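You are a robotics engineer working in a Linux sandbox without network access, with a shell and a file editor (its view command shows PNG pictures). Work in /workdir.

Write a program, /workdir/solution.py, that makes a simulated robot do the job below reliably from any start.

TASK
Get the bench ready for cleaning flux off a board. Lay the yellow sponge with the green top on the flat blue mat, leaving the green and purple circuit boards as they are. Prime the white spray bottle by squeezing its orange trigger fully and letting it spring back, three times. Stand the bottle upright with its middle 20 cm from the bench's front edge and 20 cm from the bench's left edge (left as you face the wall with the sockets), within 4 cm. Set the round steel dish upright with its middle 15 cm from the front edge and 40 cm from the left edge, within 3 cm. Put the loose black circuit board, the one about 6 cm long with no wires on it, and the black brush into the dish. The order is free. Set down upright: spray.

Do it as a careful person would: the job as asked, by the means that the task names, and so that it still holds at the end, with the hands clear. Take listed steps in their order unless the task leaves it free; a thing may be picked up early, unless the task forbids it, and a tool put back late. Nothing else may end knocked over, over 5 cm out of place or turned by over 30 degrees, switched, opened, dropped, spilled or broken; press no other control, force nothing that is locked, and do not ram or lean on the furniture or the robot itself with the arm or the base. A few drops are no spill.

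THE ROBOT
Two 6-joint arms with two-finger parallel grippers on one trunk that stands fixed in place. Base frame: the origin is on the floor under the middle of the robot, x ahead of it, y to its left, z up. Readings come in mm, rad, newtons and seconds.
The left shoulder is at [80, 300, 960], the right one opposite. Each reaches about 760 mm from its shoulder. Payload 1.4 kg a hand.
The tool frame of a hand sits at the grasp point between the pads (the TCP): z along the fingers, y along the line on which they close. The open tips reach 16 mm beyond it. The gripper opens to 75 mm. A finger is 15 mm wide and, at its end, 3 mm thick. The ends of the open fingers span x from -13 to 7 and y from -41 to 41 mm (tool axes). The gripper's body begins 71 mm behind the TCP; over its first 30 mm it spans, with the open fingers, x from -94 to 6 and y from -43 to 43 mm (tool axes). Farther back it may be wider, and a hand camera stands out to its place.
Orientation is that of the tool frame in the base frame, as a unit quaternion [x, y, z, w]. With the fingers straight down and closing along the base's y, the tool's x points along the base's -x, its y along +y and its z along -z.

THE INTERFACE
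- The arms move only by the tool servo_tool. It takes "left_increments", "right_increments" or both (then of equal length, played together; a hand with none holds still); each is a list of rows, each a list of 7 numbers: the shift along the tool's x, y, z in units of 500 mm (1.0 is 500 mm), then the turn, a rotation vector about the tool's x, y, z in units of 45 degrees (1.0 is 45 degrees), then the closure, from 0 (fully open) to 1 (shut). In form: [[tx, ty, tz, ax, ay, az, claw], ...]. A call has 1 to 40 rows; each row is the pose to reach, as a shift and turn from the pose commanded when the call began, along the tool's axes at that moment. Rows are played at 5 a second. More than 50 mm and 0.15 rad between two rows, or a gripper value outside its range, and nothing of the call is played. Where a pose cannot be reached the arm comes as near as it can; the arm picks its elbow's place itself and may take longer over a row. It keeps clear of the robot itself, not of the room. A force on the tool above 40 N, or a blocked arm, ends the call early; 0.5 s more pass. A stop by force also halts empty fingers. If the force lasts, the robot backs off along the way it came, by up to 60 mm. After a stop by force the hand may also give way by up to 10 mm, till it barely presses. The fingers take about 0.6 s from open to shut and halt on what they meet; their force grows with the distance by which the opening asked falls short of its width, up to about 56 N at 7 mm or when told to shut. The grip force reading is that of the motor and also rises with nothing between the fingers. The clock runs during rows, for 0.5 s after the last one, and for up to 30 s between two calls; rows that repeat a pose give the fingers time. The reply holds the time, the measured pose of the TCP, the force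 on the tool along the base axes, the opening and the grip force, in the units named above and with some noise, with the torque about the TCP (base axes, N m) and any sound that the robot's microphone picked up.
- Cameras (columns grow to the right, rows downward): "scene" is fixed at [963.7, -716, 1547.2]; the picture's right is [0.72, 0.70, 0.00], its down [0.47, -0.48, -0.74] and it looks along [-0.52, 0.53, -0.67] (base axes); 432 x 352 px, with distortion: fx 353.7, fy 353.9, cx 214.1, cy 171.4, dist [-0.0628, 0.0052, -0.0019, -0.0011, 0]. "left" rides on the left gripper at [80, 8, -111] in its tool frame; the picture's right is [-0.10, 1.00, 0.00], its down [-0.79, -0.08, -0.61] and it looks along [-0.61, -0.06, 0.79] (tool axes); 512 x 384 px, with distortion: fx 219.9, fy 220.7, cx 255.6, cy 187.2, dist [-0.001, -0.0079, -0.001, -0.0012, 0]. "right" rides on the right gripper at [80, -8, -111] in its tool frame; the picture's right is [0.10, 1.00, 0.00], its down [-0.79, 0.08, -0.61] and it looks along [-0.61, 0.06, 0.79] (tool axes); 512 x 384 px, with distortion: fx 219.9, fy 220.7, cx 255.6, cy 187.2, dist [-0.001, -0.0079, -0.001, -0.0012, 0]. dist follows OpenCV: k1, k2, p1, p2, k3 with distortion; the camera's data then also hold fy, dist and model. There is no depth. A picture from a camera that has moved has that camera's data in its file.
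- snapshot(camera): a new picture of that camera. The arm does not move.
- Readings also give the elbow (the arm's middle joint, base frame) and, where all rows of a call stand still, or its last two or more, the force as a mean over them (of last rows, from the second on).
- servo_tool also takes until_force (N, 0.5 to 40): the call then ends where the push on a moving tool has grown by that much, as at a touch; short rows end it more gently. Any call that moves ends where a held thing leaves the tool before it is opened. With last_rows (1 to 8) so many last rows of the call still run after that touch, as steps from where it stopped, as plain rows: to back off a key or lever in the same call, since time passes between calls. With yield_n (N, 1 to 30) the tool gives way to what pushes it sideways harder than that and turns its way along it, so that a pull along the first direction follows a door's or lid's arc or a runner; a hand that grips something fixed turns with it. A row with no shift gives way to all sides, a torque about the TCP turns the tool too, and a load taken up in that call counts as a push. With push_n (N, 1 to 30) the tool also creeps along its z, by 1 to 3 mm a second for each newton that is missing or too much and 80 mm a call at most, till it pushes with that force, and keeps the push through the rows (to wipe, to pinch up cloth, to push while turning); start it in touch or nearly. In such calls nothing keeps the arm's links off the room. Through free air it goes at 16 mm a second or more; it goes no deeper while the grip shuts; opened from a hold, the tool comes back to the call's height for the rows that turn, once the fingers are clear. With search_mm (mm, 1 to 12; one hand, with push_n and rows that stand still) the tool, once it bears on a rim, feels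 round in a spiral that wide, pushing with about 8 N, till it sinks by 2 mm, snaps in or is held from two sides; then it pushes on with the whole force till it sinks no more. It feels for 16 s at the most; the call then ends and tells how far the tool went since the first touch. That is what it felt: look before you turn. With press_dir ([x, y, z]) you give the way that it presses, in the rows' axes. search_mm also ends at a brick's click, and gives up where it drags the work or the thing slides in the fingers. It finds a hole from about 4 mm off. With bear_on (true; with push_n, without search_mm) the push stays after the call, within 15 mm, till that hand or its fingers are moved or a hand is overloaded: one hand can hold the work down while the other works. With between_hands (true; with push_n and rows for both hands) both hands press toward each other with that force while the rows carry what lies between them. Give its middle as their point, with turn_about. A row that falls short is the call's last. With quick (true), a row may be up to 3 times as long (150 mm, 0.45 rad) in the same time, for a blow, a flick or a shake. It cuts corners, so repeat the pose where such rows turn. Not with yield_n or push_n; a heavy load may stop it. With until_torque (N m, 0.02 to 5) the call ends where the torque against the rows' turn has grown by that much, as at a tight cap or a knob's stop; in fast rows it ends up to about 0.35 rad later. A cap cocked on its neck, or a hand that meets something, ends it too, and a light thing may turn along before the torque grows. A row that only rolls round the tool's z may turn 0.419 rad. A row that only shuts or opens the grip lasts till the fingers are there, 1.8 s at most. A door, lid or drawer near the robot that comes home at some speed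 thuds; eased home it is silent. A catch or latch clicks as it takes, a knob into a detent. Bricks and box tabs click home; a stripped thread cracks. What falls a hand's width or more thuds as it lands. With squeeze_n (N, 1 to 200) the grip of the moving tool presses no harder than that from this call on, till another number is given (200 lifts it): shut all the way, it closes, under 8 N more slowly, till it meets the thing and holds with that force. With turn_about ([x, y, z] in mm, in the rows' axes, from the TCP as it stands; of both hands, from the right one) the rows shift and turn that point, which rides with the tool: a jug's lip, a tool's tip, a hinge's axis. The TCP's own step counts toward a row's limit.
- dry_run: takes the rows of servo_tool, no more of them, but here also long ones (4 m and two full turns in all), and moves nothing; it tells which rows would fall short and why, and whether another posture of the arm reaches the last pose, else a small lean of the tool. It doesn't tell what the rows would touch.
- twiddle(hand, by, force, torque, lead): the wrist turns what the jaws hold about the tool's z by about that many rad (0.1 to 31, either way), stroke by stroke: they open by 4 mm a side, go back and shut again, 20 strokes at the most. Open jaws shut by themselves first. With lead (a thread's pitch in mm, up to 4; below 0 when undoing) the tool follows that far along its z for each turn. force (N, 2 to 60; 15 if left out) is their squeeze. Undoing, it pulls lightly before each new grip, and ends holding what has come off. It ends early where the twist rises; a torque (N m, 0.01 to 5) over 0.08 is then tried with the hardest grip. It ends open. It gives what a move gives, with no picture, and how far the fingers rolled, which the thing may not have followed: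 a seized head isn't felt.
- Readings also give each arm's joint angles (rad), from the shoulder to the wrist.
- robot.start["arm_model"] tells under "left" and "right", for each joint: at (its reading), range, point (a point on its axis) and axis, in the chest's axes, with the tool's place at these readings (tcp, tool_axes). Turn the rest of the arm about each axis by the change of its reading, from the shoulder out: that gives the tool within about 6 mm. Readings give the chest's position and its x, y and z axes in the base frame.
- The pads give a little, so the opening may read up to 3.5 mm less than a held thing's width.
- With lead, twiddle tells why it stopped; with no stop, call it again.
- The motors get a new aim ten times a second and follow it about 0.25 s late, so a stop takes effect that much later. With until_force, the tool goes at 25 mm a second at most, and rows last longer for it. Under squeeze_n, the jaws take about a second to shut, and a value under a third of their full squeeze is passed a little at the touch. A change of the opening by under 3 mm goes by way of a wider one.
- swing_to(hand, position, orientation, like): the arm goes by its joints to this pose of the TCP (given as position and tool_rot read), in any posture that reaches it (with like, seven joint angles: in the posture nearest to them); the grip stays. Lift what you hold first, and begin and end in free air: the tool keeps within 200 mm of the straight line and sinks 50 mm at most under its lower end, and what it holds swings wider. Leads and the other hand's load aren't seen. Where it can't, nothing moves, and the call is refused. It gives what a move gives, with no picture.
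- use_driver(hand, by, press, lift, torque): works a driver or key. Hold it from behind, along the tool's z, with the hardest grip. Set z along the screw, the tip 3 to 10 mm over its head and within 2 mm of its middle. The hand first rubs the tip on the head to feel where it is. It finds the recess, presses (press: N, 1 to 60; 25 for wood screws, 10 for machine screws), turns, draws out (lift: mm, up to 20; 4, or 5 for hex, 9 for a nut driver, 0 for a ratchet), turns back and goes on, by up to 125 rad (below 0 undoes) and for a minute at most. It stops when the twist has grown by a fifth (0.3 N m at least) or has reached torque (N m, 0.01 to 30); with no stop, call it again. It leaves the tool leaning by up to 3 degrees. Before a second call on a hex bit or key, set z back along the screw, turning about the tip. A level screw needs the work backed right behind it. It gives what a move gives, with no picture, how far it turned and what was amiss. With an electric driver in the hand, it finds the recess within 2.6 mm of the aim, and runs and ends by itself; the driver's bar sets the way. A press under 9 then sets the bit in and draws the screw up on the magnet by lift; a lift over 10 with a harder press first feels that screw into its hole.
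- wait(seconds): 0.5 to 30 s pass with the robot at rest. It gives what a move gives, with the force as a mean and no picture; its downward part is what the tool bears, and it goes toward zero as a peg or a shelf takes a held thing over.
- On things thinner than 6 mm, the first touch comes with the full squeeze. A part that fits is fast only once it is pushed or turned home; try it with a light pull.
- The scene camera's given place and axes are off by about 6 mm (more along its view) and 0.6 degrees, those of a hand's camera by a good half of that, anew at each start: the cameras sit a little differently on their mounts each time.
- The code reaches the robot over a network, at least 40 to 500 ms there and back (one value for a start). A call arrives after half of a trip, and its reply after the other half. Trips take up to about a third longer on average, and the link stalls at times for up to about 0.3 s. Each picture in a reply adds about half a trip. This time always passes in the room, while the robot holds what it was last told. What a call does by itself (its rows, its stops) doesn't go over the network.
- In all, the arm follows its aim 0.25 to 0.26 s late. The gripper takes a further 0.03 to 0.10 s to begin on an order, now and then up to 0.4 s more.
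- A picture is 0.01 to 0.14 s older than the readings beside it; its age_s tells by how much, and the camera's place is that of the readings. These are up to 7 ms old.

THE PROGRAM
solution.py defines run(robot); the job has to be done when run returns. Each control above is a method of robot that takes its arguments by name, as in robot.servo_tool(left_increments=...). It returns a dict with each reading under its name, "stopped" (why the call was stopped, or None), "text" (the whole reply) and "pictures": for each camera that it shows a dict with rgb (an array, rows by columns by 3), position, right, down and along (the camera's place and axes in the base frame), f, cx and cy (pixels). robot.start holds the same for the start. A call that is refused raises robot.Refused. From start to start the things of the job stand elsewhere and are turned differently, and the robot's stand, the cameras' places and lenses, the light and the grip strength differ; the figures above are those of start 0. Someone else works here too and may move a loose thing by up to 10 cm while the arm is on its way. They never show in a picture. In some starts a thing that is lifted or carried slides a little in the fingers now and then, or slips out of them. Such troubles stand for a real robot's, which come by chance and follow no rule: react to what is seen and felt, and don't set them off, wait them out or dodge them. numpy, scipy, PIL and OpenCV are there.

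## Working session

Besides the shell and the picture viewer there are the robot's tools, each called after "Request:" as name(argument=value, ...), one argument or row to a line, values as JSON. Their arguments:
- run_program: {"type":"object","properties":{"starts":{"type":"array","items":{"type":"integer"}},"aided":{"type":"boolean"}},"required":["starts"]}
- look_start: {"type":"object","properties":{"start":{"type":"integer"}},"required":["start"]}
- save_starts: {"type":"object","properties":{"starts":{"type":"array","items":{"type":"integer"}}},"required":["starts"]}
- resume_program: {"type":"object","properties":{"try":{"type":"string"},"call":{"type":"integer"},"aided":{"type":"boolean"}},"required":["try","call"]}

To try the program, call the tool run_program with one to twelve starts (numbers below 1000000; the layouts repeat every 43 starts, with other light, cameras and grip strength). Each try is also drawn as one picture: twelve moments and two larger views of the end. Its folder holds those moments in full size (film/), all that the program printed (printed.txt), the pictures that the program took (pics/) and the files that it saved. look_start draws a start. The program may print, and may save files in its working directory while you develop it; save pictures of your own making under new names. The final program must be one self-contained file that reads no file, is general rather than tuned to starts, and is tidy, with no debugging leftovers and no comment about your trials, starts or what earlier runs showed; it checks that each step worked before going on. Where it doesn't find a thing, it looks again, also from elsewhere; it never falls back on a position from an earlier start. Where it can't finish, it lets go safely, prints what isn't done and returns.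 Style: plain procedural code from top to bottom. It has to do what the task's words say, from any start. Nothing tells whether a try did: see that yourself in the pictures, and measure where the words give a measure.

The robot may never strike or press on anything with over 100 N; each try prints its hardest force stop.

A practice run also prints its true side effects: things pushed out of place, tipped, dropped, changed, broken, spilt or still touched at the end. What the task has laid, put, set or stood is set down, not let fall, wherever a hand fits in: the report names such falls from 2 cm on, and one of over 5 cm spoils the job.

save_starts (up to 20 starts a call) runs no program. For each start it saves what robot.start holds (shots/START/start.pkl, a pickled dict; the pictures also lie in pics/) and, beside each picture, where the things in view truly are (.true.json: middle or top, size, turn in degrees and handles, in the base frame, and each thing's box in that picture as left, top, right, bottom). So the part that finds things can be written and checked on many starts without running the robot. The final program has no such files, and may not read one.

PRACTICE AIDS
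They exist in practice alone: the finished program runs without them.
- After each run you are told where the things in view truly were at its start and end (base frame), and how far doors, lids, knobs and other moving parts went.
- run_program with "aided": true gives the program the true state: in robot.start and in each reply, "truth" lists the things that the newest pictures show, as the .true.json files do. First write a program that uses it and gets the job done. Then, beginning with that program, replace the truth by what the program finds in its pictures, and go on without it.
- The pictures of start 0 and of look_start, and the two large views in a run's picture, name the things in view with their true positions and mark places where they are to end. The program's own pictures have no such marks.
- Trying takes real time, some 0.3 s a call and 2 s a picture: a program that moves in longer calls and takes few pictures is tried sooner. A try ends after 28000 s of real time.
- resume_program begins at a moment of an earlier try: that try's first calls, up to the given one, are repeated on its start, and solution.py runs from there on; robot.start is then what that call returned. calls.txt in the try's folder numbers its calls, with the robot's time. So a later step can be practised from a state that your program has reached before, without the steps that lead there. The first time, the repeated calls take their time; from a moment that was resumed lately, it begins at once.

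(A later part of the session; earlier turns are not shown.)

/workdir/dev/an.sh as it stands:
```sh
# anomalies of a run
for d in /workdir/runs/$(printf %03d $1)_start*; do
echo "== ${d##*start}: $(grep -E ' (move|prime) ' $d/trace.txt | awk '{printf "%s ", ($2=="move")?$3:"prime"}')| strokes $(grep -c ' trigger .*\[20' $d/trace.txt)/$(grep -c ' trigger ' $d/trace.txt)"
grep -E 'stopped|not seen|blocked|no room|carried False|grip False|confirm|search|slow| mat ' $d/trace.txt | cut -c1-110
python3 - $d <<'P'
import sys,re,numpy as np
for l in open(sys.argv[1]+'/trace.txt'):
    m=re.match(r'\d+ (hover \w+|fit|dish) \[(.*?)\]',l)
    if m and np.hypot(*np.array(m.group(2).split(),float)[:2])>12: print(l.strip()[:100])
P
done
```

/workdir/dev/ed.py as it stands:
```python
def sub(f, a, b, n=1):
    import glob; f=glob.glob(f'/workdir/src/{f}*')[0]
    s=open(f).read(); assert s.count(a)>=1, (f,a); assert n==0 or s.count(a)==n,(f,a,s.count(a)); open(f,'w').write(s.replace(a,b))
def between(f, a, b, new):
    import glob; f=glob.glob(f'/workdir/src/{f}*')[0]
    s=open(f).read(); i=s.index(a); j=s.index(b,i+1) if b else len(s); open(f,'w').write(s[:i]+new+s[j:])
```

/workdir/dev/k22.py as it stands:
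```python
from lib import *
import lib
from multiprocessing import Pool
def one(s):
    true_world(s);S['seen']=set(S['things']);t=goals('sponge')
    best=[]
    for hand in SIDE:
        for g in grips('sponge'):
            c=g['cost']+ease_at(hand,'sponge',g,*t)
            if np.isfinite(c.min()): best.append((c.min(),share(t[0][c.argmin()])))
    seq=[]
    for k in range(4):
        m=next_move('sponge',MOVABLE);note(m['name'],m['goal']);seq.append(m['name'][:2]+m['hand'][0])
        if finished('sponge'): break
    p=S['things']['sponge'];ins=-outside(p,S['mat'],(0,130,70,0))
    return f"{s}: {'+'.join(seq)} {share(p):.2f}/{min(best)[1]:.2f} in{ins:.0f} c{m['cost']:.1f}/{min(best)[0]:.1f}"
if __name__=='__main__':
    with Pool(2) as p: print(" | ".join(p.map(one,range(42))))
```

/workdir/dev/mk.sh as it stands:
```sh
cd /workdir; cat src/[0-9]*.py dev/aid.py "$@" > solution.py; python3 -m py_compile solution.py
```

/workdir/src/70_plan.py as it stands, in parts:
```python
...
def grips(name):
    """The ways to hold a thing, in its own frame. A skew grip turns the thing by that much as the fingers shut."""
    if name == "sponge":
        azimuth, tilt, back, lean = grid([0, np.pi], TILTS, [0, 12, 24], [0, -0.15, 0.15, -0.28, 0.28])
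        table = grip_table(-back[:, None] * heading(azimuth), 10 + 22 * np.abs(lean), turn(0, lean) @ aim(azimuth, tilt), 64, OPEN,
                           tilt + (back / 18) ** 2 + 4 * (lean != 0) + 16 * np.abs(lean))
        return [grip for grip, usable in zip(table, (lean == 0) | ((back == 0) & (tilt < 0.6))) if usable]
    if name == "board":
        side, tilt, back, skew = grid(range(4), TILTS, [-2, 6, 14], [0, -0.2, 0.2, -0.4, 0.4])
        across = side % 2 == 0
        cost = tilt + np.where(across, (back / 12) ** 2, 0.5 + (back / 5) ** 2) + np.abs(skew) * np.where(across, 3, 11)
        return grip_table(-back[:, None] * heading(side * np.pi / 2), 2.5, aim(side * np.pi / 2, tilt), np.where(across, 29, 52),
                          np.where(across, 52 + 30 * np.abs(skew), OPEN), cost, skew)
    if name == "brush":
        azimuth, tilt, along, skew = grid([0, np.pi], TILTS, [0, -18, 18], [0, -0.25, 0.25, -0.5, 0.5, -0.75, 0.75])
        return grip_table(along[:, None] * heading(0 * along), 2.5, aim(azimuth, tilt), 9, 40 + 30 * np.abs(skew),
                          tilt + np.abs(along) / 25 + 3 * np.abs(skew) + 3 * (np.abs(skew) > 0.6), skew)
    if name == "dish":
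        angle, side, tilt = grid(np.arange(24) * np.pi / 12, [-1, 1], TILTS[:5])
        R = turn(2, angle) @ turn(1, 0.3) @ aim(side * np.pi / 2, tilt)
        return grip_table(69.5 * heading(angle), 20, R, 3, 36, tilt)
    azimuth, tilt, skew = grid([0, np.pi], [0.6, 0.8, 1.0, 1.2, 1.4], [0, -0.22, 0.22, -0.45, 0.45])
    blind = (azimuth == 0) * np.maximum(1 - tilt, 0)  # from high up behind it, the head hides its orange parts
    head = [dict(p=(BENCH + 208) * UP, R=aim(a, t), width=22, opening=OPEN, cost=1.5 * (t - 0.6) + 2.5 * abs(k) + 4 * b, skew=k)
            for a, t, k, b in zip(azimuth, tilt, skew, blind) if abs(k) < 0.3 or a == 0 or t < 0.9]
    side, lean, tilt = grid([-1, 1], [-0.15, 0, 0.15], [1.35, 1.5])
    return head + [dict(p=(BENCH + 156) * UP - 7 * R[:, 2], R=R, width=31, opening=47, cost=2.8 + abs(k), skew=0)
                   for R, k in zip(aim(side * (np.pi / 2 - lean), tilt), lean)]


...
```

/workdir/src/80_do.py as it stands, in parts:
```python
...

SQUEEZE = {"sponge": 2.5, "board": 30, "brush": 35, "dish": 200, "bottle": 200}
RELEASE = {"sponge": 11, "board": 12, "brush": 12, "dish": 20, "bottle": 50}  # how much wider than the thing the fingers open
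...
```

```bash
cd /workdir/runs; python3 - <<'P'
import glob,re
rows=[]
for f in sorted(glob.glob('0[23]*_start*/trace.txt')+glob.glob('04*_start*/trace.txt')):
    L=open(f).read().split('\n');cur=None
    for l in L:
        w=l.split()
        if len(w)>2 and w[1]=='move': cur=l if w[2]=='sponge' else None; g=None
        if cur and len(w)>3 and w[1]=='grip': g=l
        if cur and len(w)>3 and w[1]=='carried':
            c=cur.split()
            rows.append((float(g.split()[3]),f.split('/')[0],c[3][0],c[-3],w[3],' '.join(g.split()[4:])));cur=None
rows.sort()
print(len(rows))
for r in rows[:14]: print(r)
print([r[0] for r in rows[14:]])
P
```

```text
89
(52.1, '040_start5276', 'l', '0.61', '52.10', '2.70 [ 0.9 0.2 -0.7]')
(52.4, '035_start4029', 'l', '0.61', '49.00', '2.00 [1.8 0.2 4.7]')
(54.1, '022_start17', 'l', '0.80', '54.10', '3.30 [ 3.6 -0.3 3. ]')
(54.3, '021_start5', 'l', '0.80', '54.30', '3.10 [ 2.2 -1. 3.9]')
(54.4, '040_start5227', 'l', '0.87', '54.40', '2.30 [ 2.4 -2.6 2.6]')
(54.5, '032_start30', 'l', '0.61', '54.50', '3.30 [-0.7 -0. -1.9]')
(54.5, '036_start5188', 'r', '0.87', '54.40', '2.80 [1.7 2.2 5.9]')
(54.7, '032_start73', 'l', '0.61', '54.60', '3.50 [-0.3 0.6 -1.9]')
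(54.7, '040_start5362', 'l', '0.61', '54.50', '2.90 [-0.1 0.8 -1.1]')
(54.8, '040_start5319', 'l', '0.61', '54.50', '3.20 [ 1.2 1. -2.5]')
(55.4, '034_start3040', 'l', '0.61', '55.40', '2.50 [-0.8 0.1 -2. ]')
(55.4, '034_start3051', 'l', '0.61', '51.80', '2.30 [-1. -0.5 -2.2]')
(55.5, '040_start5233', 'l', '0.61', '55.50', '2.60 [-0.7 0.9 -0.9]')
(55.6, '034_start3013', 'l', '0.61', '55.60', '2.30 [-0.7 2. -0.4]')
[56.1, 56.2, 56.2, 56.7, 56.8, 56.9, 57.0, 57.1, 57.2, 57.5, 57.7, 57.7, 57.7, 57.7, 57.7, 57.7, 57.8, 57.8, 57.8, 57.8, 57.8, 57.8, 57.8, 57.8, 57.8, 57.9, 57.9, 57.9, 57.9, 58.0, 58.0, 58.0, 58.0, 58.0, 58.0, 58.0, 58.0, 58.0, 58.0, 58.0, 58.0, 58.0, 58.0, 58.0, 58.0, 58.0, 58.0, 58.1, 58.1, 58.1, 58.1, 58.1, 58.1, 58.1, 58.1, 58.1, 58.2, 58.2, 58.2, 58.2, 58.2, 58.2, 58.3, 58.3, 58.3, 58.4, 58.4, 58.6, 58.6, 58.7, 59.0, 59.3, 59.3, 59.4, 59.5]
```

```bash
cd /workdir/dev; python3 - <<'P'
from ed import *
sub('70','10 + 22 * np.abs(lean)','12 + 15 * np.abs(lean)')
sub('80','"sponge": 2.5','"sponge": 2')
P
time python3 k22.py; sh mk.sh
```

```text
0: spl 0.68/0.68 in14 c5.6/5.5 | 1: spl 0.77/0.77 in18 c5.0/4.9 | 2: spl 0.77/0.77 in18 c5.1/5.0 | 3: spl 0.77/0.77 in18 c5.2/5.0 | 4: spl 0.77/0.77 in18 c5.2/5.0 | 5: spl 0.77/0.77 in18 c5.2/5.0 | 6: spr 0.64/0.64 in10 c6.3/6.2 | 7: bol+spl 0.77/0.77 in18 c5.2/4.9 | 8: spl 0.76/0.76 in18 c5.3/5.2 | 9: spl 0.77/0.77 in18 c5.0/4.9 | 10: spl 0.77/0.77 in18 c5.0/4.8 | 11: spl 0.77/0.77 in18 c5.1/4.9 | 12: spl 0.76/0.76 in18 c5.2/5.2 | 13: spl 0.77/0.77 in18 c5.1/5.0 | 14: spl 0.77/0.77 in18 c5.2/4.9 | 15: spl 0.77/0.77 in18 c5.1/5.0 | 16: spr 0.63/0.72 in10 c7.0/5.0 | 17: spl 0.77/0.77 in18 c5.0/5.0 | 18: spl 0.65/0.72 in14 c6.5/5.6 | 19: spl 0.77/0.77 in18 c5.1/5.0 | 20: spl 0.77/0.77 in18 c4.9/4.7 | 21: spl 0.77/0.77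 in18 c4.8/4.7 | 22: spr 0.63/0.65 in10 c7.4/6.9 | 23: spl 0.77/0.77 in18 c5.1/5.0 | 24: bol+spl 0.68/0.73 in14 c5.6/5.8 | 25: bol+spl 0.77/0.77 in18 c5.1/4.9 | 26: dil+spr+spl 0.77/0.77 in18 c5.1/4.9 | 27: spl 0.77/0.77 in18 c5.1/4.8 | 28: bol+spl 0.77/0.77 in18 c5.1/4.9 | 29: spl 0.77/0.77 in18 c5.3/5.0 | 30: spl 0.64/0.77 in22 c15.0/5.0 | 31: spl 0.77/0.77 in18 c5.3/5.0 | 32: spl 0.77/0.77 in18 c5.0/4.9 | 33: spl 0.83/0.83 in22 c4.1/3.9 | 34: spl 0.77/0.77 in18 c5.1/5.0 | 35: spl 0.77/0.77 in18 c5.2/5.0 | 36: spl 0.77/0.77 in18 c4.7/4.7 | 37: spl 0.77/0.77 in18 c5.0/4.9 | 38: bol+spl 0.73/0.77 in18 c5.6/4.9 | 39: bol+spl 0.77/0.77 in18 c5.2/4.9 | 40: spl 0.76/0.76 in18 c5.6/5.3 | 41: spl 0.77/0.77 in18 c5.0/4.8
real	1m32.287s
user	2m34.857s
sys	0m7.677s
```

Request:
run_program(
  starts=[5448,5442,5446,5435,5423,5444,5434,5440,5456,5424,5436,5457],
  aided=true,
)

```text
start 5448: the program ran to its end; ended at 493 s after 229 calls; force stops 0; side effects: none; picture: runs/045_start5448/film.png
truly, at the start (base frame, mm): sponge middle [573.0, 195.0, 816.0]; blue heat-proof board middle [725.0, 80.0, 802.0], turned -90.0 degrees; flux remover spray middle [461.0, 361.0, 912.0], turned 159.0 degrees; flux remover spray trigger middle [489.0, 350.0, 980.0], turned to -0.0 degrees (shut 0.0, open 20.0); bench left corner top [550.0, 170.0, 800.0], turned -90.0 degrees; parts dish middle [474.0, -152.0, 821.0], turned -87.0 degrees; spare controller board middle [631.0, -132.0, 806.0], turned 137.0 degrees; flux brush middle [611.0, -369.0, 805.0], turned -86.0 degrees; red shrink sleeve middle [820.0, -180.0, 802.0], turned -25.0 degrees
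truly, at the end (base frame, mm): sponge middle [683.0, 184.0, 820.0]; blue heat-proof board middle [725.0, 80.0, 802.0], turned -90.0 degrees; flux remover spray middle [573.0, 208.0, 912.0], turned 110.0 degrees; flux remover spray trigger middle [583.0, 179.0, 980.0], turned to -0.0 degrees (shut 0.0, open 20.0); bench left corner top [550.0, 170.0, 800.0], turned -90.0 degrees; parts dish middle [536.0, 9.0, 821.0], turned -79.0 degrees; spare controller board middle [537.0, -19.0, 820.0], turned -180.0 degrees; flux brush middle [537.0, 10.0, 838.0], turned -10.0 degrees
truly, parts that move: flux remover spray trigger turns from 0 (shut) to 20 (open) degrees: -0 at the start, -0 to 20 on the way, -0 at the end; station heat dial turns from -80 (shut) to 80 (open) degrees: -80 at the start, -80 to -80 on the way, -80 at the end
All done.

start 5442: the program ran to its end; ended at 502 s after 249 calls; force stops 0; side effects: none; picture: runs/045_start5442/film.png
truly, at the start (base frame, mm): sponge middle [546.0, 44.0, 816.0]; blue heat-proof board middle [725.0, -20.0, 802.0], turned -90.0 degrees; flux remover spray middle [567.0, 160.0, 912.0], turned -172.0 degrees; flux remover spray trigger middle [598.0, 164.0, 980.0], turned to -0.0 degrees (shut 0.0, open 20.0); bench left corner top [550.0, 70.0, 800.0], turned -90.0 degrees; parts dish middle [481.0, -225.0, 821.0], turned 22.0 degrees; spare controller board middle [625.0, -238.0, 806.0], turned 10.0 degrees; flux brush middle [568.0, -438.0, 805.0], turned -36.0 degrees; iron cord middle [805.0, 252.0, 806.0]; green power board middle [725.0, 20.0, 809.0], turned -84.0 degrees
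truly, at the end (base frame, mm): sponge middle [703.0, 93.0, 820.0]; blue heat-proof board middle [725.0, -20.0, 802.0], turned -90.0 degrees; flux remover spray middle [578.0, 102.0, 912.0], turned -138.0 degrees; flux remover spray trigger middle [601.0, 123.0, 980.0], turned to -0.0 degrees (shut 0.0, open 20.0); bench left corner top [550.0, 70.0, 800.0], turned -90.0 degrees; parts dish middle [529.0, -92.0, 821.0], turned 27.0 degrees; spare controller board middle [521.0, -61.0, 820.0], turned 20.0 degrees; flux brush middle [530.0, -92.0, 838.0], turned 19.0 degrees
truly, parts that move: flux remover spray trigger turns from 0 (shut) to 20 (open) degrees: -0 at the start, -0 to 20 on the way, -0 at the end; station heat dial turns from -80 (shut) to 80 (open) degrees: -80 at the start, -80 to -80 on the way, -80 at the end; station power key slides from 0 (shut) to 2 (open) mm: -0 at the start, -0 to -0 on the way, -0 at the end
All done.

start 5446: the program ran to its end; ended at 482 s after 226 calls; force stops 0; side effects: none; picture: runs/045_start5446/film.png
truly, at the start (base frame, mm): sponge middle [401.0, 85.0, 816.0]; blue heat-proof board middle [675.0, 30.0, 802.0], turned -90.0 degrees; flux remover spray middle [417.0, 236.0, 912.0], turned 70.0 degrees; flux remover spray trigger middle [406.0, 207.0, 980.0], turned to -0.0 degrees (shut 0.0, open 20.0); bench left corner top [500.0, 120.0, 800.0], turned -90.0 degrees; parts dish middle [430.0, -217.0, 821.0], turned -168.0 degrees; spare controller board middle [569.0, -273.0, 806.0], turned 28.0 degrees; flux brush middle [548.0, -403.0, 805.0], turned 10.0 degrees; iron cord middle [755.0, 302.0, 806.0]; green power board middle [675.0, 70.0, 809.0], turned -84.0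 degrees; soldering iron middle [800.0, 124.0, 840.0], turned -90.0 degrees; iron stand middle [800.0, 120.0, 825.0], turned -90.0 degrees; purple pasted board middle [665.0, -35.0, 806.0], turned -98.0 degrees
truly, at the end (base frame, mm): sponge middle [701.0, -84.0, 820.0]; blue heat-proof board middle [675.0, 30.0, 802.0], turned -90.0 degrees; flux remover spray middle [527.0, 148.0, 912.0], turned 26.0 degrees; flux remover spray trigger middle [500.0, 135.0, 980.0], turned to -0.0 degrees (shut 0.0, open 20.0); bench left corner top [500.0, 120.0, 800.0], turned -90.0 degrees; parts dish middle [475.0, -47.0, 821.0], turned -176.0 degrees; spare controller board middle [462.0, -17.0, 820.0], turned 30.0 degrees; flux brush middle [476.0, -48.0, 838.0], turned 10.0 degrees
truly, parts that move: flux remover spray trigger turns from 0 (shut) to 20 (open) degrees: -0 at the start, -0 to 20 on the way, -0 at the end; station heat dial turns from -80 (shut) to 80 (open) degrees: -80 at the start, -80 to -80 on the way, -80 at the end; station power key slides from 0 (shut) to 2 (open) mm: -0 at the start, -0 to -0 on the way, -0 at the end; hot plate power key slides from 0 (shut) to 2 (open) mm: -0 at the start, -0 to -0 on the way, -0 at the end
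All done.

start 5435: the program ran to its end; ended at 474 s after 226 calls; force stops 0; side effects: none; picture: runs/045_start5435/film.png
truly, at the start (base frame, mm): sponge middle [533.0, 206.0, 816.0]; blue heat-proof board middle [725.0, 80.0, 802.0], turned -90.0 degrees; flux remover spray middle [419.0, 336.0, 912.0], turned -3.0 degrees; flux remover spray trigger middle [388.0, 338.0, 980.0], turned to -0.0 degrees (shut 0.0, open 20.0); bench left corner top [550.0, 170.0, 800.0], turned -90.0 degrees; parts dish middle [467.0, -82.0, 821.0], turned -105.0 degrees; spare controller board middle [653.0, -261.0, 806.0], turned 115.0 degrees; flux brush middle [427.0, -383.0, 805.0], turned -130.0 degrees; black shrink sleeve middle [795.0, -220.0, 802.0], turned 10.0 degrees; red shrink sleeve middle [820.0, -180.0, 802.0], turned -25.0 degrees
truly, at the end (base frame, mm): sponge middle [707.0, 191.0, 820.0]; blue heat-proof board middle [725.0, 80.0, 802.0], turned -90.0 degrees; flux remover spray middle [578.0, 200.0, 912.0], turned -19.0 degrees; flux remover spray trigger middle [549.0, 210.0, 980.0], turned to -0.0 degrees (shut 0.0, open 20.0); bench left corner top [550.0, 170.0, 800.0], turned -90.0 degrees; parts dish middle [531.0, 8.0, 821.0], turned -96.0 degrees; spare controller board middle [508.0, 22.0, 820.0], turned 61.0 degrees; flux brush middle [529.0, 8.0, 838.0], turned -110.0 degrees
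truly, parts that move: flux remover spray trigger turns from 0 (shut) to 20 (open) degrees: -0 at the start, -0 to 20 on the way, -0 at the end; station heat dial turns from -80 (shut) to 80 (open) degrees: -80 at the start, -80 to -80 on the way, -80 at the end; station power key slides from 0 (shut) to 2 (open) mm: -0 at the start, -0 to -0 on the way, -0 at the end
All done.

start 5423: the program ran to its end; ended at 594 s after 250 calls; force stops 0; side effects: none; picture: runs/045_start5423/film.png
truly, at the start (base frame, mm): sponge middle [544.0, 121.0, 816.0]; blue heat-proof board middle [725.0, 80.0, 802.0], turned -90.0 degrees; flux remover spray middle [623.0, 321.0, 912.0], turned -111.0 degrees; flux remover spray trigger middle [634.0, 350.0, 980.0], turned to -0.0 degrees (shut 0.0, open 20.0); bench left corner top [550.0, 170.0, 800.0], turned -90.0 degrees; parts dish middle [432.0, -316.0, 821.0], turned 91.0 degrees; spare controller board middle [584.0, -117.0, 806.0], turned 81.0 degrees; flux brush middle [576.0, -426.0, 805.0], turned 73.0 degrees
truly, at the end (base frame, mm): sponge middle [708.0, 194.0, 820.0]; blue heat-proof board middle [725.0, 80.0, 802.0], turned -90.0 degrees; flux remover spray middle [578.0, 202.0, 912.0], turned -128.0 degrees; flux remover spray trigger middle [597.0, 226.0, 980.0], turned to -0.0 degrees (shut 0.0, open 20.0); bench left corner top [550.0, 170.0, 800.0], turned -90.0 degrees; parts dish middle [529.0, 8.0, 821.0], turned 104.0 degrees; spare controller board middle [550.0, -13.0, 820.0], turned 39.0 degrees; flux brush middle [536.0, 21.0, 834.0], turned 40.0 degrees
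truly, parts that move: flux remover spray trigger turns from 0 (shut) to 20 (open) degrees: -0 at the start, -0 to 20 on the way, -0 at the end; station heat dial turns from -80 (shut) to 80 (open) degrees: -80 at the start, -80 to -80 on the way, -80 at the end; station power key slides from 0 (shut) to 2 (open) mm: -0 at the start, -0 to -0 on the way, -0 at the end
All done.

start 5444: the program ran to its end; ended at 528 s after 255 calls; force stops 0; side effects: none; picture: runs/045_start5444/film.png
truly, at the start (base frame, mm): sponge middle [519.0, 33.0, 816.0]; blue heat-proof board middle [675.0, 30.0, 802.0], turned -90.0 degrees; flux remover spray middle [552.0, 276.0, 912.0], turned -3.0 degrees; flux remover spray trigger middle [521.0, 278.0, 980.0], turned to -0.0 degrees (shut 0.0, open 20.0); bench left corner top [500.0, 120.0, 800.0], turned -90.0 degrees; parts dish middle [428.0, -168.0, 821.0], turned -57.0 degrees; spare controller board middle [576.0, -379.0, 806.0], turned 72.0 degrees; flux brush middle [442.0, -394.0, 805.0], turned 73.0 degrees
truly, at the end (base frame, mm): sponge middle [706.0, -83.0, 820.0]; blue heat-proof board middle [675.0, 30.0, 802.0], turned -90.0 degrees; flux remover spray middle [524.0, 147.0, 912.0], turned 29.0 degrees; flux remover spray trigger middle [497.0, 132.0, 980.0], turned to -0.0 degrees (shut 0.0, open 20.0); bench left corner top [500.0, 120.0, 800.0], turned -90.0 degrees; parts dish middle [483.0, -39.0, 821.0], turned -41.0 degrees; spare controller board middle [465.0, -16.0, 820.0], turned 40.0 degrees; flux brush middle [487.0, -32.0, 831.0], turned 37.0 degrees
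truly, parts that move: flux remover spray trigger turns from 0 (shut) to 20 (open) degrees: -0 at the start, -0 to 20 on the way, -0 at the end; station heat dial turns from -80 (shut) to 80 (open) degrees: -80 at the start, -80 to -80 on the way, -80 at the end
All done.

start 5434: the program ran to its end; ended at 770 s after 307 calls; force stops 0; side effects: none; picture: runs/045_start5434/film.png
truly, at the start (base frame, mm): sponge middle [539.0, 37.0, 816.0]; blue heat-proof board middle [733.0, 65.0, 802.0], turned 87.0 degrees; flux remover spray middle [486.0, 291.0, 912.0], turned -178.0 degrees; flux remover spray trigger middle [516.0, 292.0, 980.0], turned to -0.0 degrees (shut 0.0, open 20.0); bench left corner top [550.0, 170.0, 800.0], turned -90.0 degrees; parts dish middle [478.0, -280.0, 821.0], turned -85.0 degrees; spare controller board middle [645.0, -326.0, 806.0], turned -174.0 degrees; flux brush middle [586.0, -378.0, 805.0], turned 95.0 degrees
truly, at the end (base frame, mm): sponge middle [683.0, 109.0, 820.0]; blue heat-proof board middle [733.0, 65.0, 802.0], turned 87.0 degrees; flux remover spray middle [576.0, 211.0, 912.0], turned 106.0 degrees; flux remover spray trigger middle [584.0, 181.0, 980.0], turned to -0.0 degrees (shut 0.0, open 20.0); bench left corner top [550.0, 170.0, 800.0], turned -90.0 degrees; parts dish middle [527.0, 9.0, 821.0], turned -87.0 degrees; spare controller board middle [544.0, -17.0, 820.0], turned -151.0 degrees; flux brush middle [526.0, 10.0, 838.0], turned -151.0 degrees
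truly, parts that move: flux remover spray trigger turns from 0 (shut) to 20 (open) degrees: -0 at the start, -0 to 20 on the way, -0 at the end; hot plate power key slides from 0 (shut) to 2 (open) mm: -0 at the start, -0 to -0 on the way, -0 at the end; station heat dial turns from -80 (shut) to 80 (open) degrees: -80 at the start, -80 to -80 on the way, -80 at the end
All done.

start 5440: the program ran to its end; ended at 476 s after 219 calls; force stops 0; side effects: none; picture: runs/045_start5440/film.png
truly, at the start (base frame, mm): sponge middle [557.0, -10.0, 816.0]; blue heat-proof board middle [731.0, 72.0, 802.0], turned 90.0 degrees; flux remover spray middle [588.0, 227.0, 912.0], turned 75.0 degrees; flux remover spray trigger middle [580.0, 197.0, 980.0], turned to -0.0 degrees (shut 0.0, open 20.0); bench left corner top [550.0, 120.0, 800.0], turned -90.0 degrees; parts dish middle [518.0, -238.0, 821.0], turned 47.0 degrees; spare controller board middle [711.0, -132.0, 806.0], turned -47.0 degrees; flux brush middle [452.0, -423.0, 805.0], turned 153.0 degrees; M3 screw middle [749.0, -241.0, 803.0], turned -50.0 degrees; purple pasted board middle [741.0, 137.0, 806.0], turned 82.0 degrees; black shrink sleeve middle [795.0, -270.0, 802.0], turned 10.0 degrees; iron cord middle [805.0, 302.0, 806.0]; red shrink sleeve middle [820.0, -230.0, 802.0], turned -25.0 degrees; green power board middle [731.0, 32.0, 809.0], turned 96.0 degrees
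truly, at the end (base frame, mm): sponge middle [712.0, -44.0, 820.0]; blue heat-proof board middle [731.0, 72.0, 802.0], turned 90.0 degrees; flux remover spray middle [572.0, 150.0, 912.0], turned 68.0 degrees; flux remover spray trigger middle [561.0, 121.0, 980.0], turned to -0.0 degrees (shut 0.0, open 20.0); bench left corner top [550.0, 120.0, 800.0], turned -90.0 degrees; parts dish middle [529.0, -45.0, 821.0], turned 49.0 degrees; spare controller board middle [528.0, -7.0, 820.0], turned 9.0 degrees; flux brush middle [529.0, -45.0, 836.0], turned 179.0 degrees
truly, parts that move: flux remover spray trigger turns from 0 (shut) to 20 (open) degrees: -0 at the start, -0 to 20 on the way, -0 at the end; station heat dial turns from -80 (shut) to 80 (open) degrees: -80 at the start, -80 to -80 on the way, -80 at the end; station power key slides from 0 (shut) to 2 (open) mm: -0 at the start, -0 to -0 on the way, -0 at the end
All done.

start 5456: the program ran to its end; ended at 529 s after 241 calls; force stops 0; side effects: none; picture: runs/045_start5456/film.png
truly, at the start (base frame, mm): sponge middle [531.0, 154.0, 816.0]; blue heat-proof board middle [675.0, 80.0, 802.0], turned -90.0 degrees; flux remover spray middle [519.0, 318.0, 912.0], turned 14.0 degrees; flux remover spray trigger middle [489.0, 311.0, 980.0], turned to -0.0 degrees (shut 0.0, open 20.0); bench left corner top [500.0, 170.0, 800.0], turned -90.0 degrees; parts dish middle [430.0, -128.0, 821.0], turned 165.0 degrees; spare controller board middle [572.0, -167.0, 806.0], turned 3.0 degrees; flux brush middle [549.0, -292.0, 805.0], turned -170.0 degrees
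truly, at the end (base frame, mm): sponge middle [699.0, -36.0, 820.0]; blue heat-proof board middle [675.0, 80.0, 802.0], turned -90.0 degrees; flux remover spray middle [522.0, 211.0, 912.0], turned -51.0 degrees; flux remover spray trigger middle [502.0, 235.0, 980.0], turned to -0.0 degrees (shut 0.0, open 20.0); bench left corner top [500.0, 170.0, 800.0], turned -90.0 degrees; parts dish middle [483.0, 12.0, 821.0], turned 166.0 degrees; spare controller board middle [498.0, -14.0, 820.0], turned 31.0 degrees; flux brush middle [478.0, 10.0, 831.0], turned -150.0 degrees
truly, parts that move: flux remover spray trigger turns from 0 (shut) to 20 (open) degrees: -0 at the start, -0 to 20 on the way, -0 at the end; station heat dial turns from -80 (shut) to 80 (open) degrees: -80 at the start, -80 to -80 on the way, -80 at the end; station power key slides from 0 (shut) to 2 (open) mm: -0 at the start, -0 to -0 on the way, -0 at the end
All done.

start 5424: the program ran to its end; ended at 495 s after 226 calls; force stops 0; side effects: none; picture: runs/045_start5424/film.png
truly, at the start (base frame, mm): sponge middle [369.0, -20.0, 816.0]; blue heat-proof board middle [675.0, 30.0, 802.0], turned -90.0 degrees; flux remover spray middle [486.0, 179.0, 912.0], turned 6.0 degrees; flux remover spray trigger middle [455.0, 176.0, 980.0], turned to -0.0 degrees (shut 0.0, open 20.0); bench left corner top [500.0, 120.0, 800.0], turned -90.0 degrees; parts dish middle [438.0, -185.0, 821.0], turned -177.0 degrees; spare controller board middle [613.0, -178.0, 806.0], turned 99.0 degrees; flux brush middle [580.0, -359.0, 805.0], turned 117.0 degrees
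truly, at the end (base frame, mm): sponge middle [696.0, -90.0, 820.0]; blue heat-proof board middle [675.0, 30.0, 802.0], turned -90.0 degrees; flux remover spray middle [515.0, 146.0, 912.0], turned 26.0 degrees; flux remover spray trigger middle [488.0, 132.0, 980.0], turned to -0.0 degrees (shut 0.0, open 20.0); bench left corner top [500.0, 120.0, 800.0], turned -90.0 degrees; parts dish middle [474.0, -47.0, 821.0], turned -180.0 degrees; spare controller board middle [454.0, -24.0, 820.0], turned 40.0 degrees; flux brush middle [472.0, -46.0, 838.0], turned -140.0 degrees
truly, parts that move: flux remover spray trigger turns from 0 (shut) to 20 (open) degrees: -0 at the start, -0 to 20 on the way, -0 at the end; station heat dial turns from -80 (shut) to 80 (open) degrees: -80 at the start, -80 to -80 on the way, -80 at the end; station power key slides from 0 (shut) to 2 (open) mm: -0 at the start, -0 to -0 on the way, -0 at the end
All done.

start 5436: the program ran to its end; ended at 583 s after 231 calls; force stops 0; side effects: none; picture: runs/045_start5436/film.png
truly, at the start (base frame, mm): sponge middle [529.0, -13.0, 816.0]; blue heat-proof board middle [721.0, -18.0, 802.0], turned 92.0 degrees; flux remover spray middle [507.0, 229.0, 912.0], turned -94.0 degrees; flux remover spray trigger middle [509.0, 260.0, 980.0], turned to -0.0 degrees (shut 0.0, open 20.0); bench left corner top [550.0, 120.0, 800.0], turned -90.0 degrees; parts dish middle [504.0, -197.0, 821.0], turned -133.0 degrees; spare controller board middle [643.0, -220.0, 806.0], turned -74.0 degrees; flux brush middle [543.0, -428.0, 805.0], turned -179.0 degrees
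truly, at the end (base frame, mm): sponge middle [660.0, 81.0, 820.0]; blue heat-proof board middle [721.0, -18.0, 802.0], turned 92.0 degrees; flux remover spray middle [575.0, 153.0, 912.0], turned -97.0 degrees; flux remover spray trigger middle [578.0, 183.0, 980.0], turned to -0.0 degrees (shut 0.0, open 20.0); bench left corner top [550.0, 120.0, 800.0], turned -90.0 degrees; parts dish middle [527.0, -42.0, 821.0], turned -127.0 degrees; spare controller board middle [555.0, -66.0, 820.0], turned -134.0 degrees; flux brush middle [547.0, -31.0, 832.0], turned -159.0 degrees
truly, parts that move: flux remover spray trigger turns from 0 (shut) to 20 (open) degrees: -0 at the start, -0 to 20 on the way, -0 at the end; station heat dial turns from -80 (shut) to 80 (open) degrees: -80 at the start, -80 to -80 on the way, -80 at the end
All done.

start 5457: the program ran to its end; ended at 539 s after 258 calls; force stops 0; side effects: none; picture: runs/045_start5457/film.png
truly, at the start (base frame, mm): sponge middle [502.0, 72.0, 816.0]; blue heat-proof board middle [675.0, 30.0, 802.0], turned -90.0 degrees; flux remover spray middle [535.0, 231.0, 912.0], turned -33.0 degrees; flux remover spray trigger middle [509.0, 248.0, 980.0], turned to -0.0 degrees (shut 0.0, open 20.0); bench left corner top [500.0, 120.0, 800.0], turned -90.0 degrees; parts dish middle [467.0, -135.0, 821.0], turned 161.0 degrees; spare controller board middle [601.0, -384.0, 806.0], turned -170.0 degrees; flux brush middle [513.0, -545.0, 805.0], turned 70.0 degrees
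truly, at the end (base frame, mm): sponge middle [652.0, 146.0, 820.0]; blue heat-proof board middle [675.0, 30.0, 802.0], turned -90.0 degrees; flux remover spray middle [519.0, 150.0, 912.0], turned 27.0 degrees; flux remover spray trigger middle [491.0, 136.0, 980.0], turned to -0.0 degrees (shut 0.0, open 20.0); bench left corner top [500.0, 120.0, 800.0], turned -90.0 degrees; parts dish middle [476.0, -46.0, 821.0], turned 160.0 degrees; spare controller board middle [495.0, -69.0, 820.0], turned -150.0 degrees; flux brush middle [475.0, -44.0, 838.0], turned -160.0 degrees
truly, parts that move: flux remover spray trigger turns from 0 (shut) to 20 (open) degrees: -0 at the start, -0 to 20 on the way, -0 at the end; station heat dial turns from -80 (shut) to 80 (open) degrees: -80 at the start, -80 to -80 on the way, -80 at the end; station power key slides from 0 (shut) to 2 (open) mm: -0 at the start, -0 to -0 on the way, -0 at the end
All done.
```

```bash
cd /workdir; sh dev/an.sh 45; grep -h -A12 ' move sponge' runs/045*/trace.txt | grep -E ' grip ' | cut -c1-60 | tr '\n' ';'; echo; grep -h 'sponge height' runs/045*/trace.txt | tr '\n' ';'
```

```text
== 5423: sponge bottle prime dish board brush brush brush | strokes 3/3
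491 confirm brush
479 hover brush [ -7.2 -10.   -0.9]
== 5424: sponge bottle prime dish board brush | strokes 3/3
== 5434: sponge sponge sponge sponge bottle prime dish board brush | strokes 3/3
== 5435: sponge bottle prime dish board brush | strokes 3/3
== 5436: sponge bottle prime dish board brush | strokes 3/3
== 5440: sponge bottle prime dish board brush | strokes 3/3
== 5442: bottle sponge bottle prime dish board brush | strokes 3/3
== 5444: dish sponge bottle prime dish board brush | strokes 3/3
== 5446: sponge bottle prime dish board brush | strokes 3/3
== 5448: sponge bottle prime dish board brush | strokes 3/3
== 5456: sponge bottle prime dish board brush | strokes 3/3
== 5457: bottle sponge bottle prime dish board brush | strokes 3/3
133 grip True 60.50 1.40 [-1.   0.4 -1.3];130 grip True 60.30 1.50 [0.8 0.6 0.4];163 grip True 60.50 1.90 [-0.5  0.4  0.5];230 grip True 60.90 1.50 [ 1.5 -0.1  2.9];291 grip True 60.30 1.20 [-0.2 -0.2 -2.1];350 grip True 60.50 1.40 [ 2.9 -1.5  3.1];122 grip True 59.90 1.90 [ 1.8 -0.7  1.5];163 grip True 60.60 2.10 [-0.4  0.7  0.1];129 grip True 60.70 1.10 [1.4 1.2 1.8];187 grip True 60.50 2.00 [ 0.6 -0.8  0.5];202 grip True 60.60 1.70 [-1.2  0.9 -1. ];147 grip True 62.00 1.30 [-2.4 -1.2 -4.8];134 grip True 60.70 1.40 [ 2.5 -1.8  1.4];133 grip True 60.50 1.90 [ 0.4  1.8 -1.6];196 grip True 60.60 2.00 [-0.5 -0.6 -1.6];
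156 sponge height -0.51 1.00;147 sponge height -0.43 0.99;187 sponge height -4.36 0.99;248 sponge height -3.88 0.99;304 sponge height -4.15 0.99;370 sponge height -1.52 0.99;135 sponge height -0.97 1.00;188 sponge height -0.86 0.99;143 sponge height -1.09 0.99;210 sponge height -0.45 0.99;220 sponge height 0.31 0.99;169 sponge height 1.79 0.99;152 sponge height -2.45 0.99;162 sponge height -0.18 0.99;220 sponge height 2.36 0.99;
```

View /workdir/runs/045_start5434/film.png

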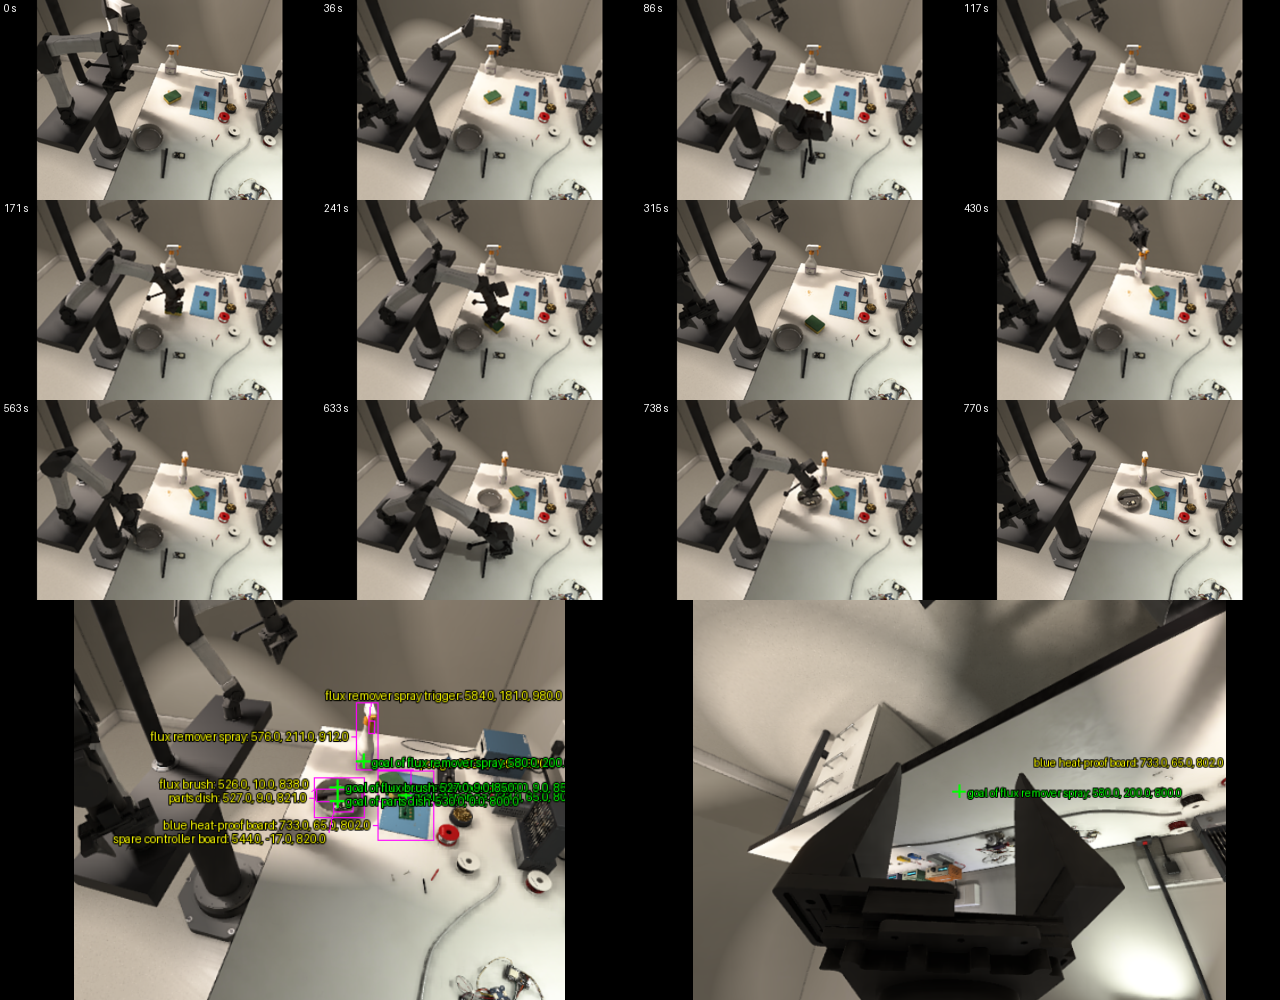

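```bash
cd /workdir; grep -E ' (move|check|carried) ' runs/045_start5434/trace.txt | head -14 | cut -c1-190; echo; sed -n '/move brush/,$p' runs/045_start5423/trace.txt | cut -c1-200
```

```text
8 check bottle [ 13. -33.] z912 t0 | dish [ 11. -12.] z821 t0 | board [  9. -14.] z806 t0 | brush [  9. -12.] z805 t7 | sponge [ 12. -17.] z816 tNone
117 check bottle [0. 1.] z912 t0 | dish [3. 3.] z821 t0 | board [ 2. -0.] z806 t0 | brush [1. 1.] z805 t7 | sponge [2. 4.] z816 tNone
117 move sponge right [540.7  41.4   0.8] [ 592.3 -160.6    5.8] 8.15 0.55 64 20.00
177 carried True 60.50 [-1.3 -0.  -2.1]
197 check bottle [0. 1.] z912 t0 | dish [3. 3.] z821 t0 | board [ 2. -0.] z806 t0 | brush [1. 1.] z805 t7 | sponge [4. 1.] z816 tNone
197 move sponge right [ 596.6 -154.2   -0.5] [ 592.3 -160.6    5.8] 6.73 0.55 64 20.00
233 carried True 60.90 [-1.3  0.6 -0. ]
259 check bottle [0. 0.] z912 t0 | dish [3. 3.] z821 t0 | board [ 2. -0.] z806 t0 | brush [1. 1.] z805 t7 | sponge [ 4. -0.] z816 tNone
259 move sponge right [ 592.4 -160.    -0.5] [ 592.3 -160.6    5.8] 6.80 0.55 64 20.00
294 carried True 60.30 [ 0.8  0.1 -1.5]
315 check bottle [0. 1.] z912 t0 | dish [4. 2.] z821 t0 | board [ 2. -0.] z806 t0 | brush [1. 1.] z805 t7 | sponge [4. 2.] z816 tNone
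315 move sponge left [ 594.3 -159.1   -0.5] [684.7 109.3   5.4] 6.96 0.87 64 29.00
360 carried True 60.50 [1.4 0.6 0.7]
385 check bottle [-0.  1.] z912 t0 | dish [3. 3.] z821 t0 | board [ 2. -0.] z806 t0 | brush [1. 1.] z805 t7 | sponge [3. 2.] z820 tNone

412 move brush right [ 575.3 -422.3    1.3] [532.5  10.5   1.2] 4.97 0.55 9 58.00
424 hover brush [ 1.5 -2.3 -0. ]
430 hover brush [-1.5 -0.1 -0. ]
444 grip True 0.00 42.10 [4.8 0.8 7.7]
454 check bottle [1. 4.] z912 t0 | dish [3. 2.] z821 t0 | board unseen | board [ 9. 11.] z820 t0 | brush [-4. -7.] z805 t85 | sponge [1. 4.] z820 tNone
467 in dish board 0.93753326
467 move brush right [ 575.3 -424.7    1.2] [533.   10.6   0.9] 2.23 0.87 9 58.00
479 hover brush [ -7.2 -10.   -0.9]
491 check bottle [2. 5.] z912 t0 | dish [4. 3.] z821 t0 | board unseen | board [7. 6.] z820 t0 | brush [ 3. -5.] z805 t85 | sponge [1. 4.] z820 tNone
491 confirm brush
516 in dish board 0.9434748
516 move brush right [ 575.2 -421.1    0.4] [533.4  10.9   0.7] 4.47 0.55 9 58.00
529 hover brush [-1.1 -2.9 -0. ]
535 hover brush [ 0.2 -0.3 -0. ]
546 grip True 4.90 33.80 [-1.3  0.3 -2.8]
548   lifted [-0.6 -0.6 -1.1] [ 2.9 -0.8 -0.5]
550   seg [-1.6  0.5 -3.4] 4.90 [ 558. -301.  836.] brush [ 565. -293.  824.] y25.0 t90
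553   seg [1.6 0.1 1.4] 4.90 [ 549. -177.  841.] brush [ 557. -168.  830.] y31.0 t89
555   seg [-1.1 -0.8 -2.5] 4.90 [535. -54. 875.] dish [529.   8. 821.] y104.0 t0 board [550. -13. 820.] y39.0 t0 brush [542. -45. 864.] y37.0 t90
557   seg [-1.  -0.6 -1.5] 4.90 [530.   8. 876.] dish [529.   8. 821.] y104.0 t0 board [550. -13. 820.] y39.0 t0 brush [536.  17. 865.] y39.0 t90
557 carried True 4.90 [-1.  -0.6 -1.5]
557 dish [-5.8 -0.1  0. ]
560 above [-0.6 -0.6 -0.6] [1.5 0.  2.1]
560 settled [-0.6 -0.6 -0.6] [1.5 0.  2.1]
562 down [4.7 3.3 7. ] [ 0.5 -0.5  3.6]
564 opened [0.9 0.8 0.6] [-3.  -1.6  0.9]
574 check bottle [1. 5.] z912 t0 | dish [-1.  3.] z821 t0 | board unseen | board [ 5. 12.] z820 t0 | brush unseen | brush [-4. -7.] z834 t85 | sponge [1. 4.] z820 tNone
586 in dish brush 0.8000441
586 in dish board 0.92605674
594 final 3
```

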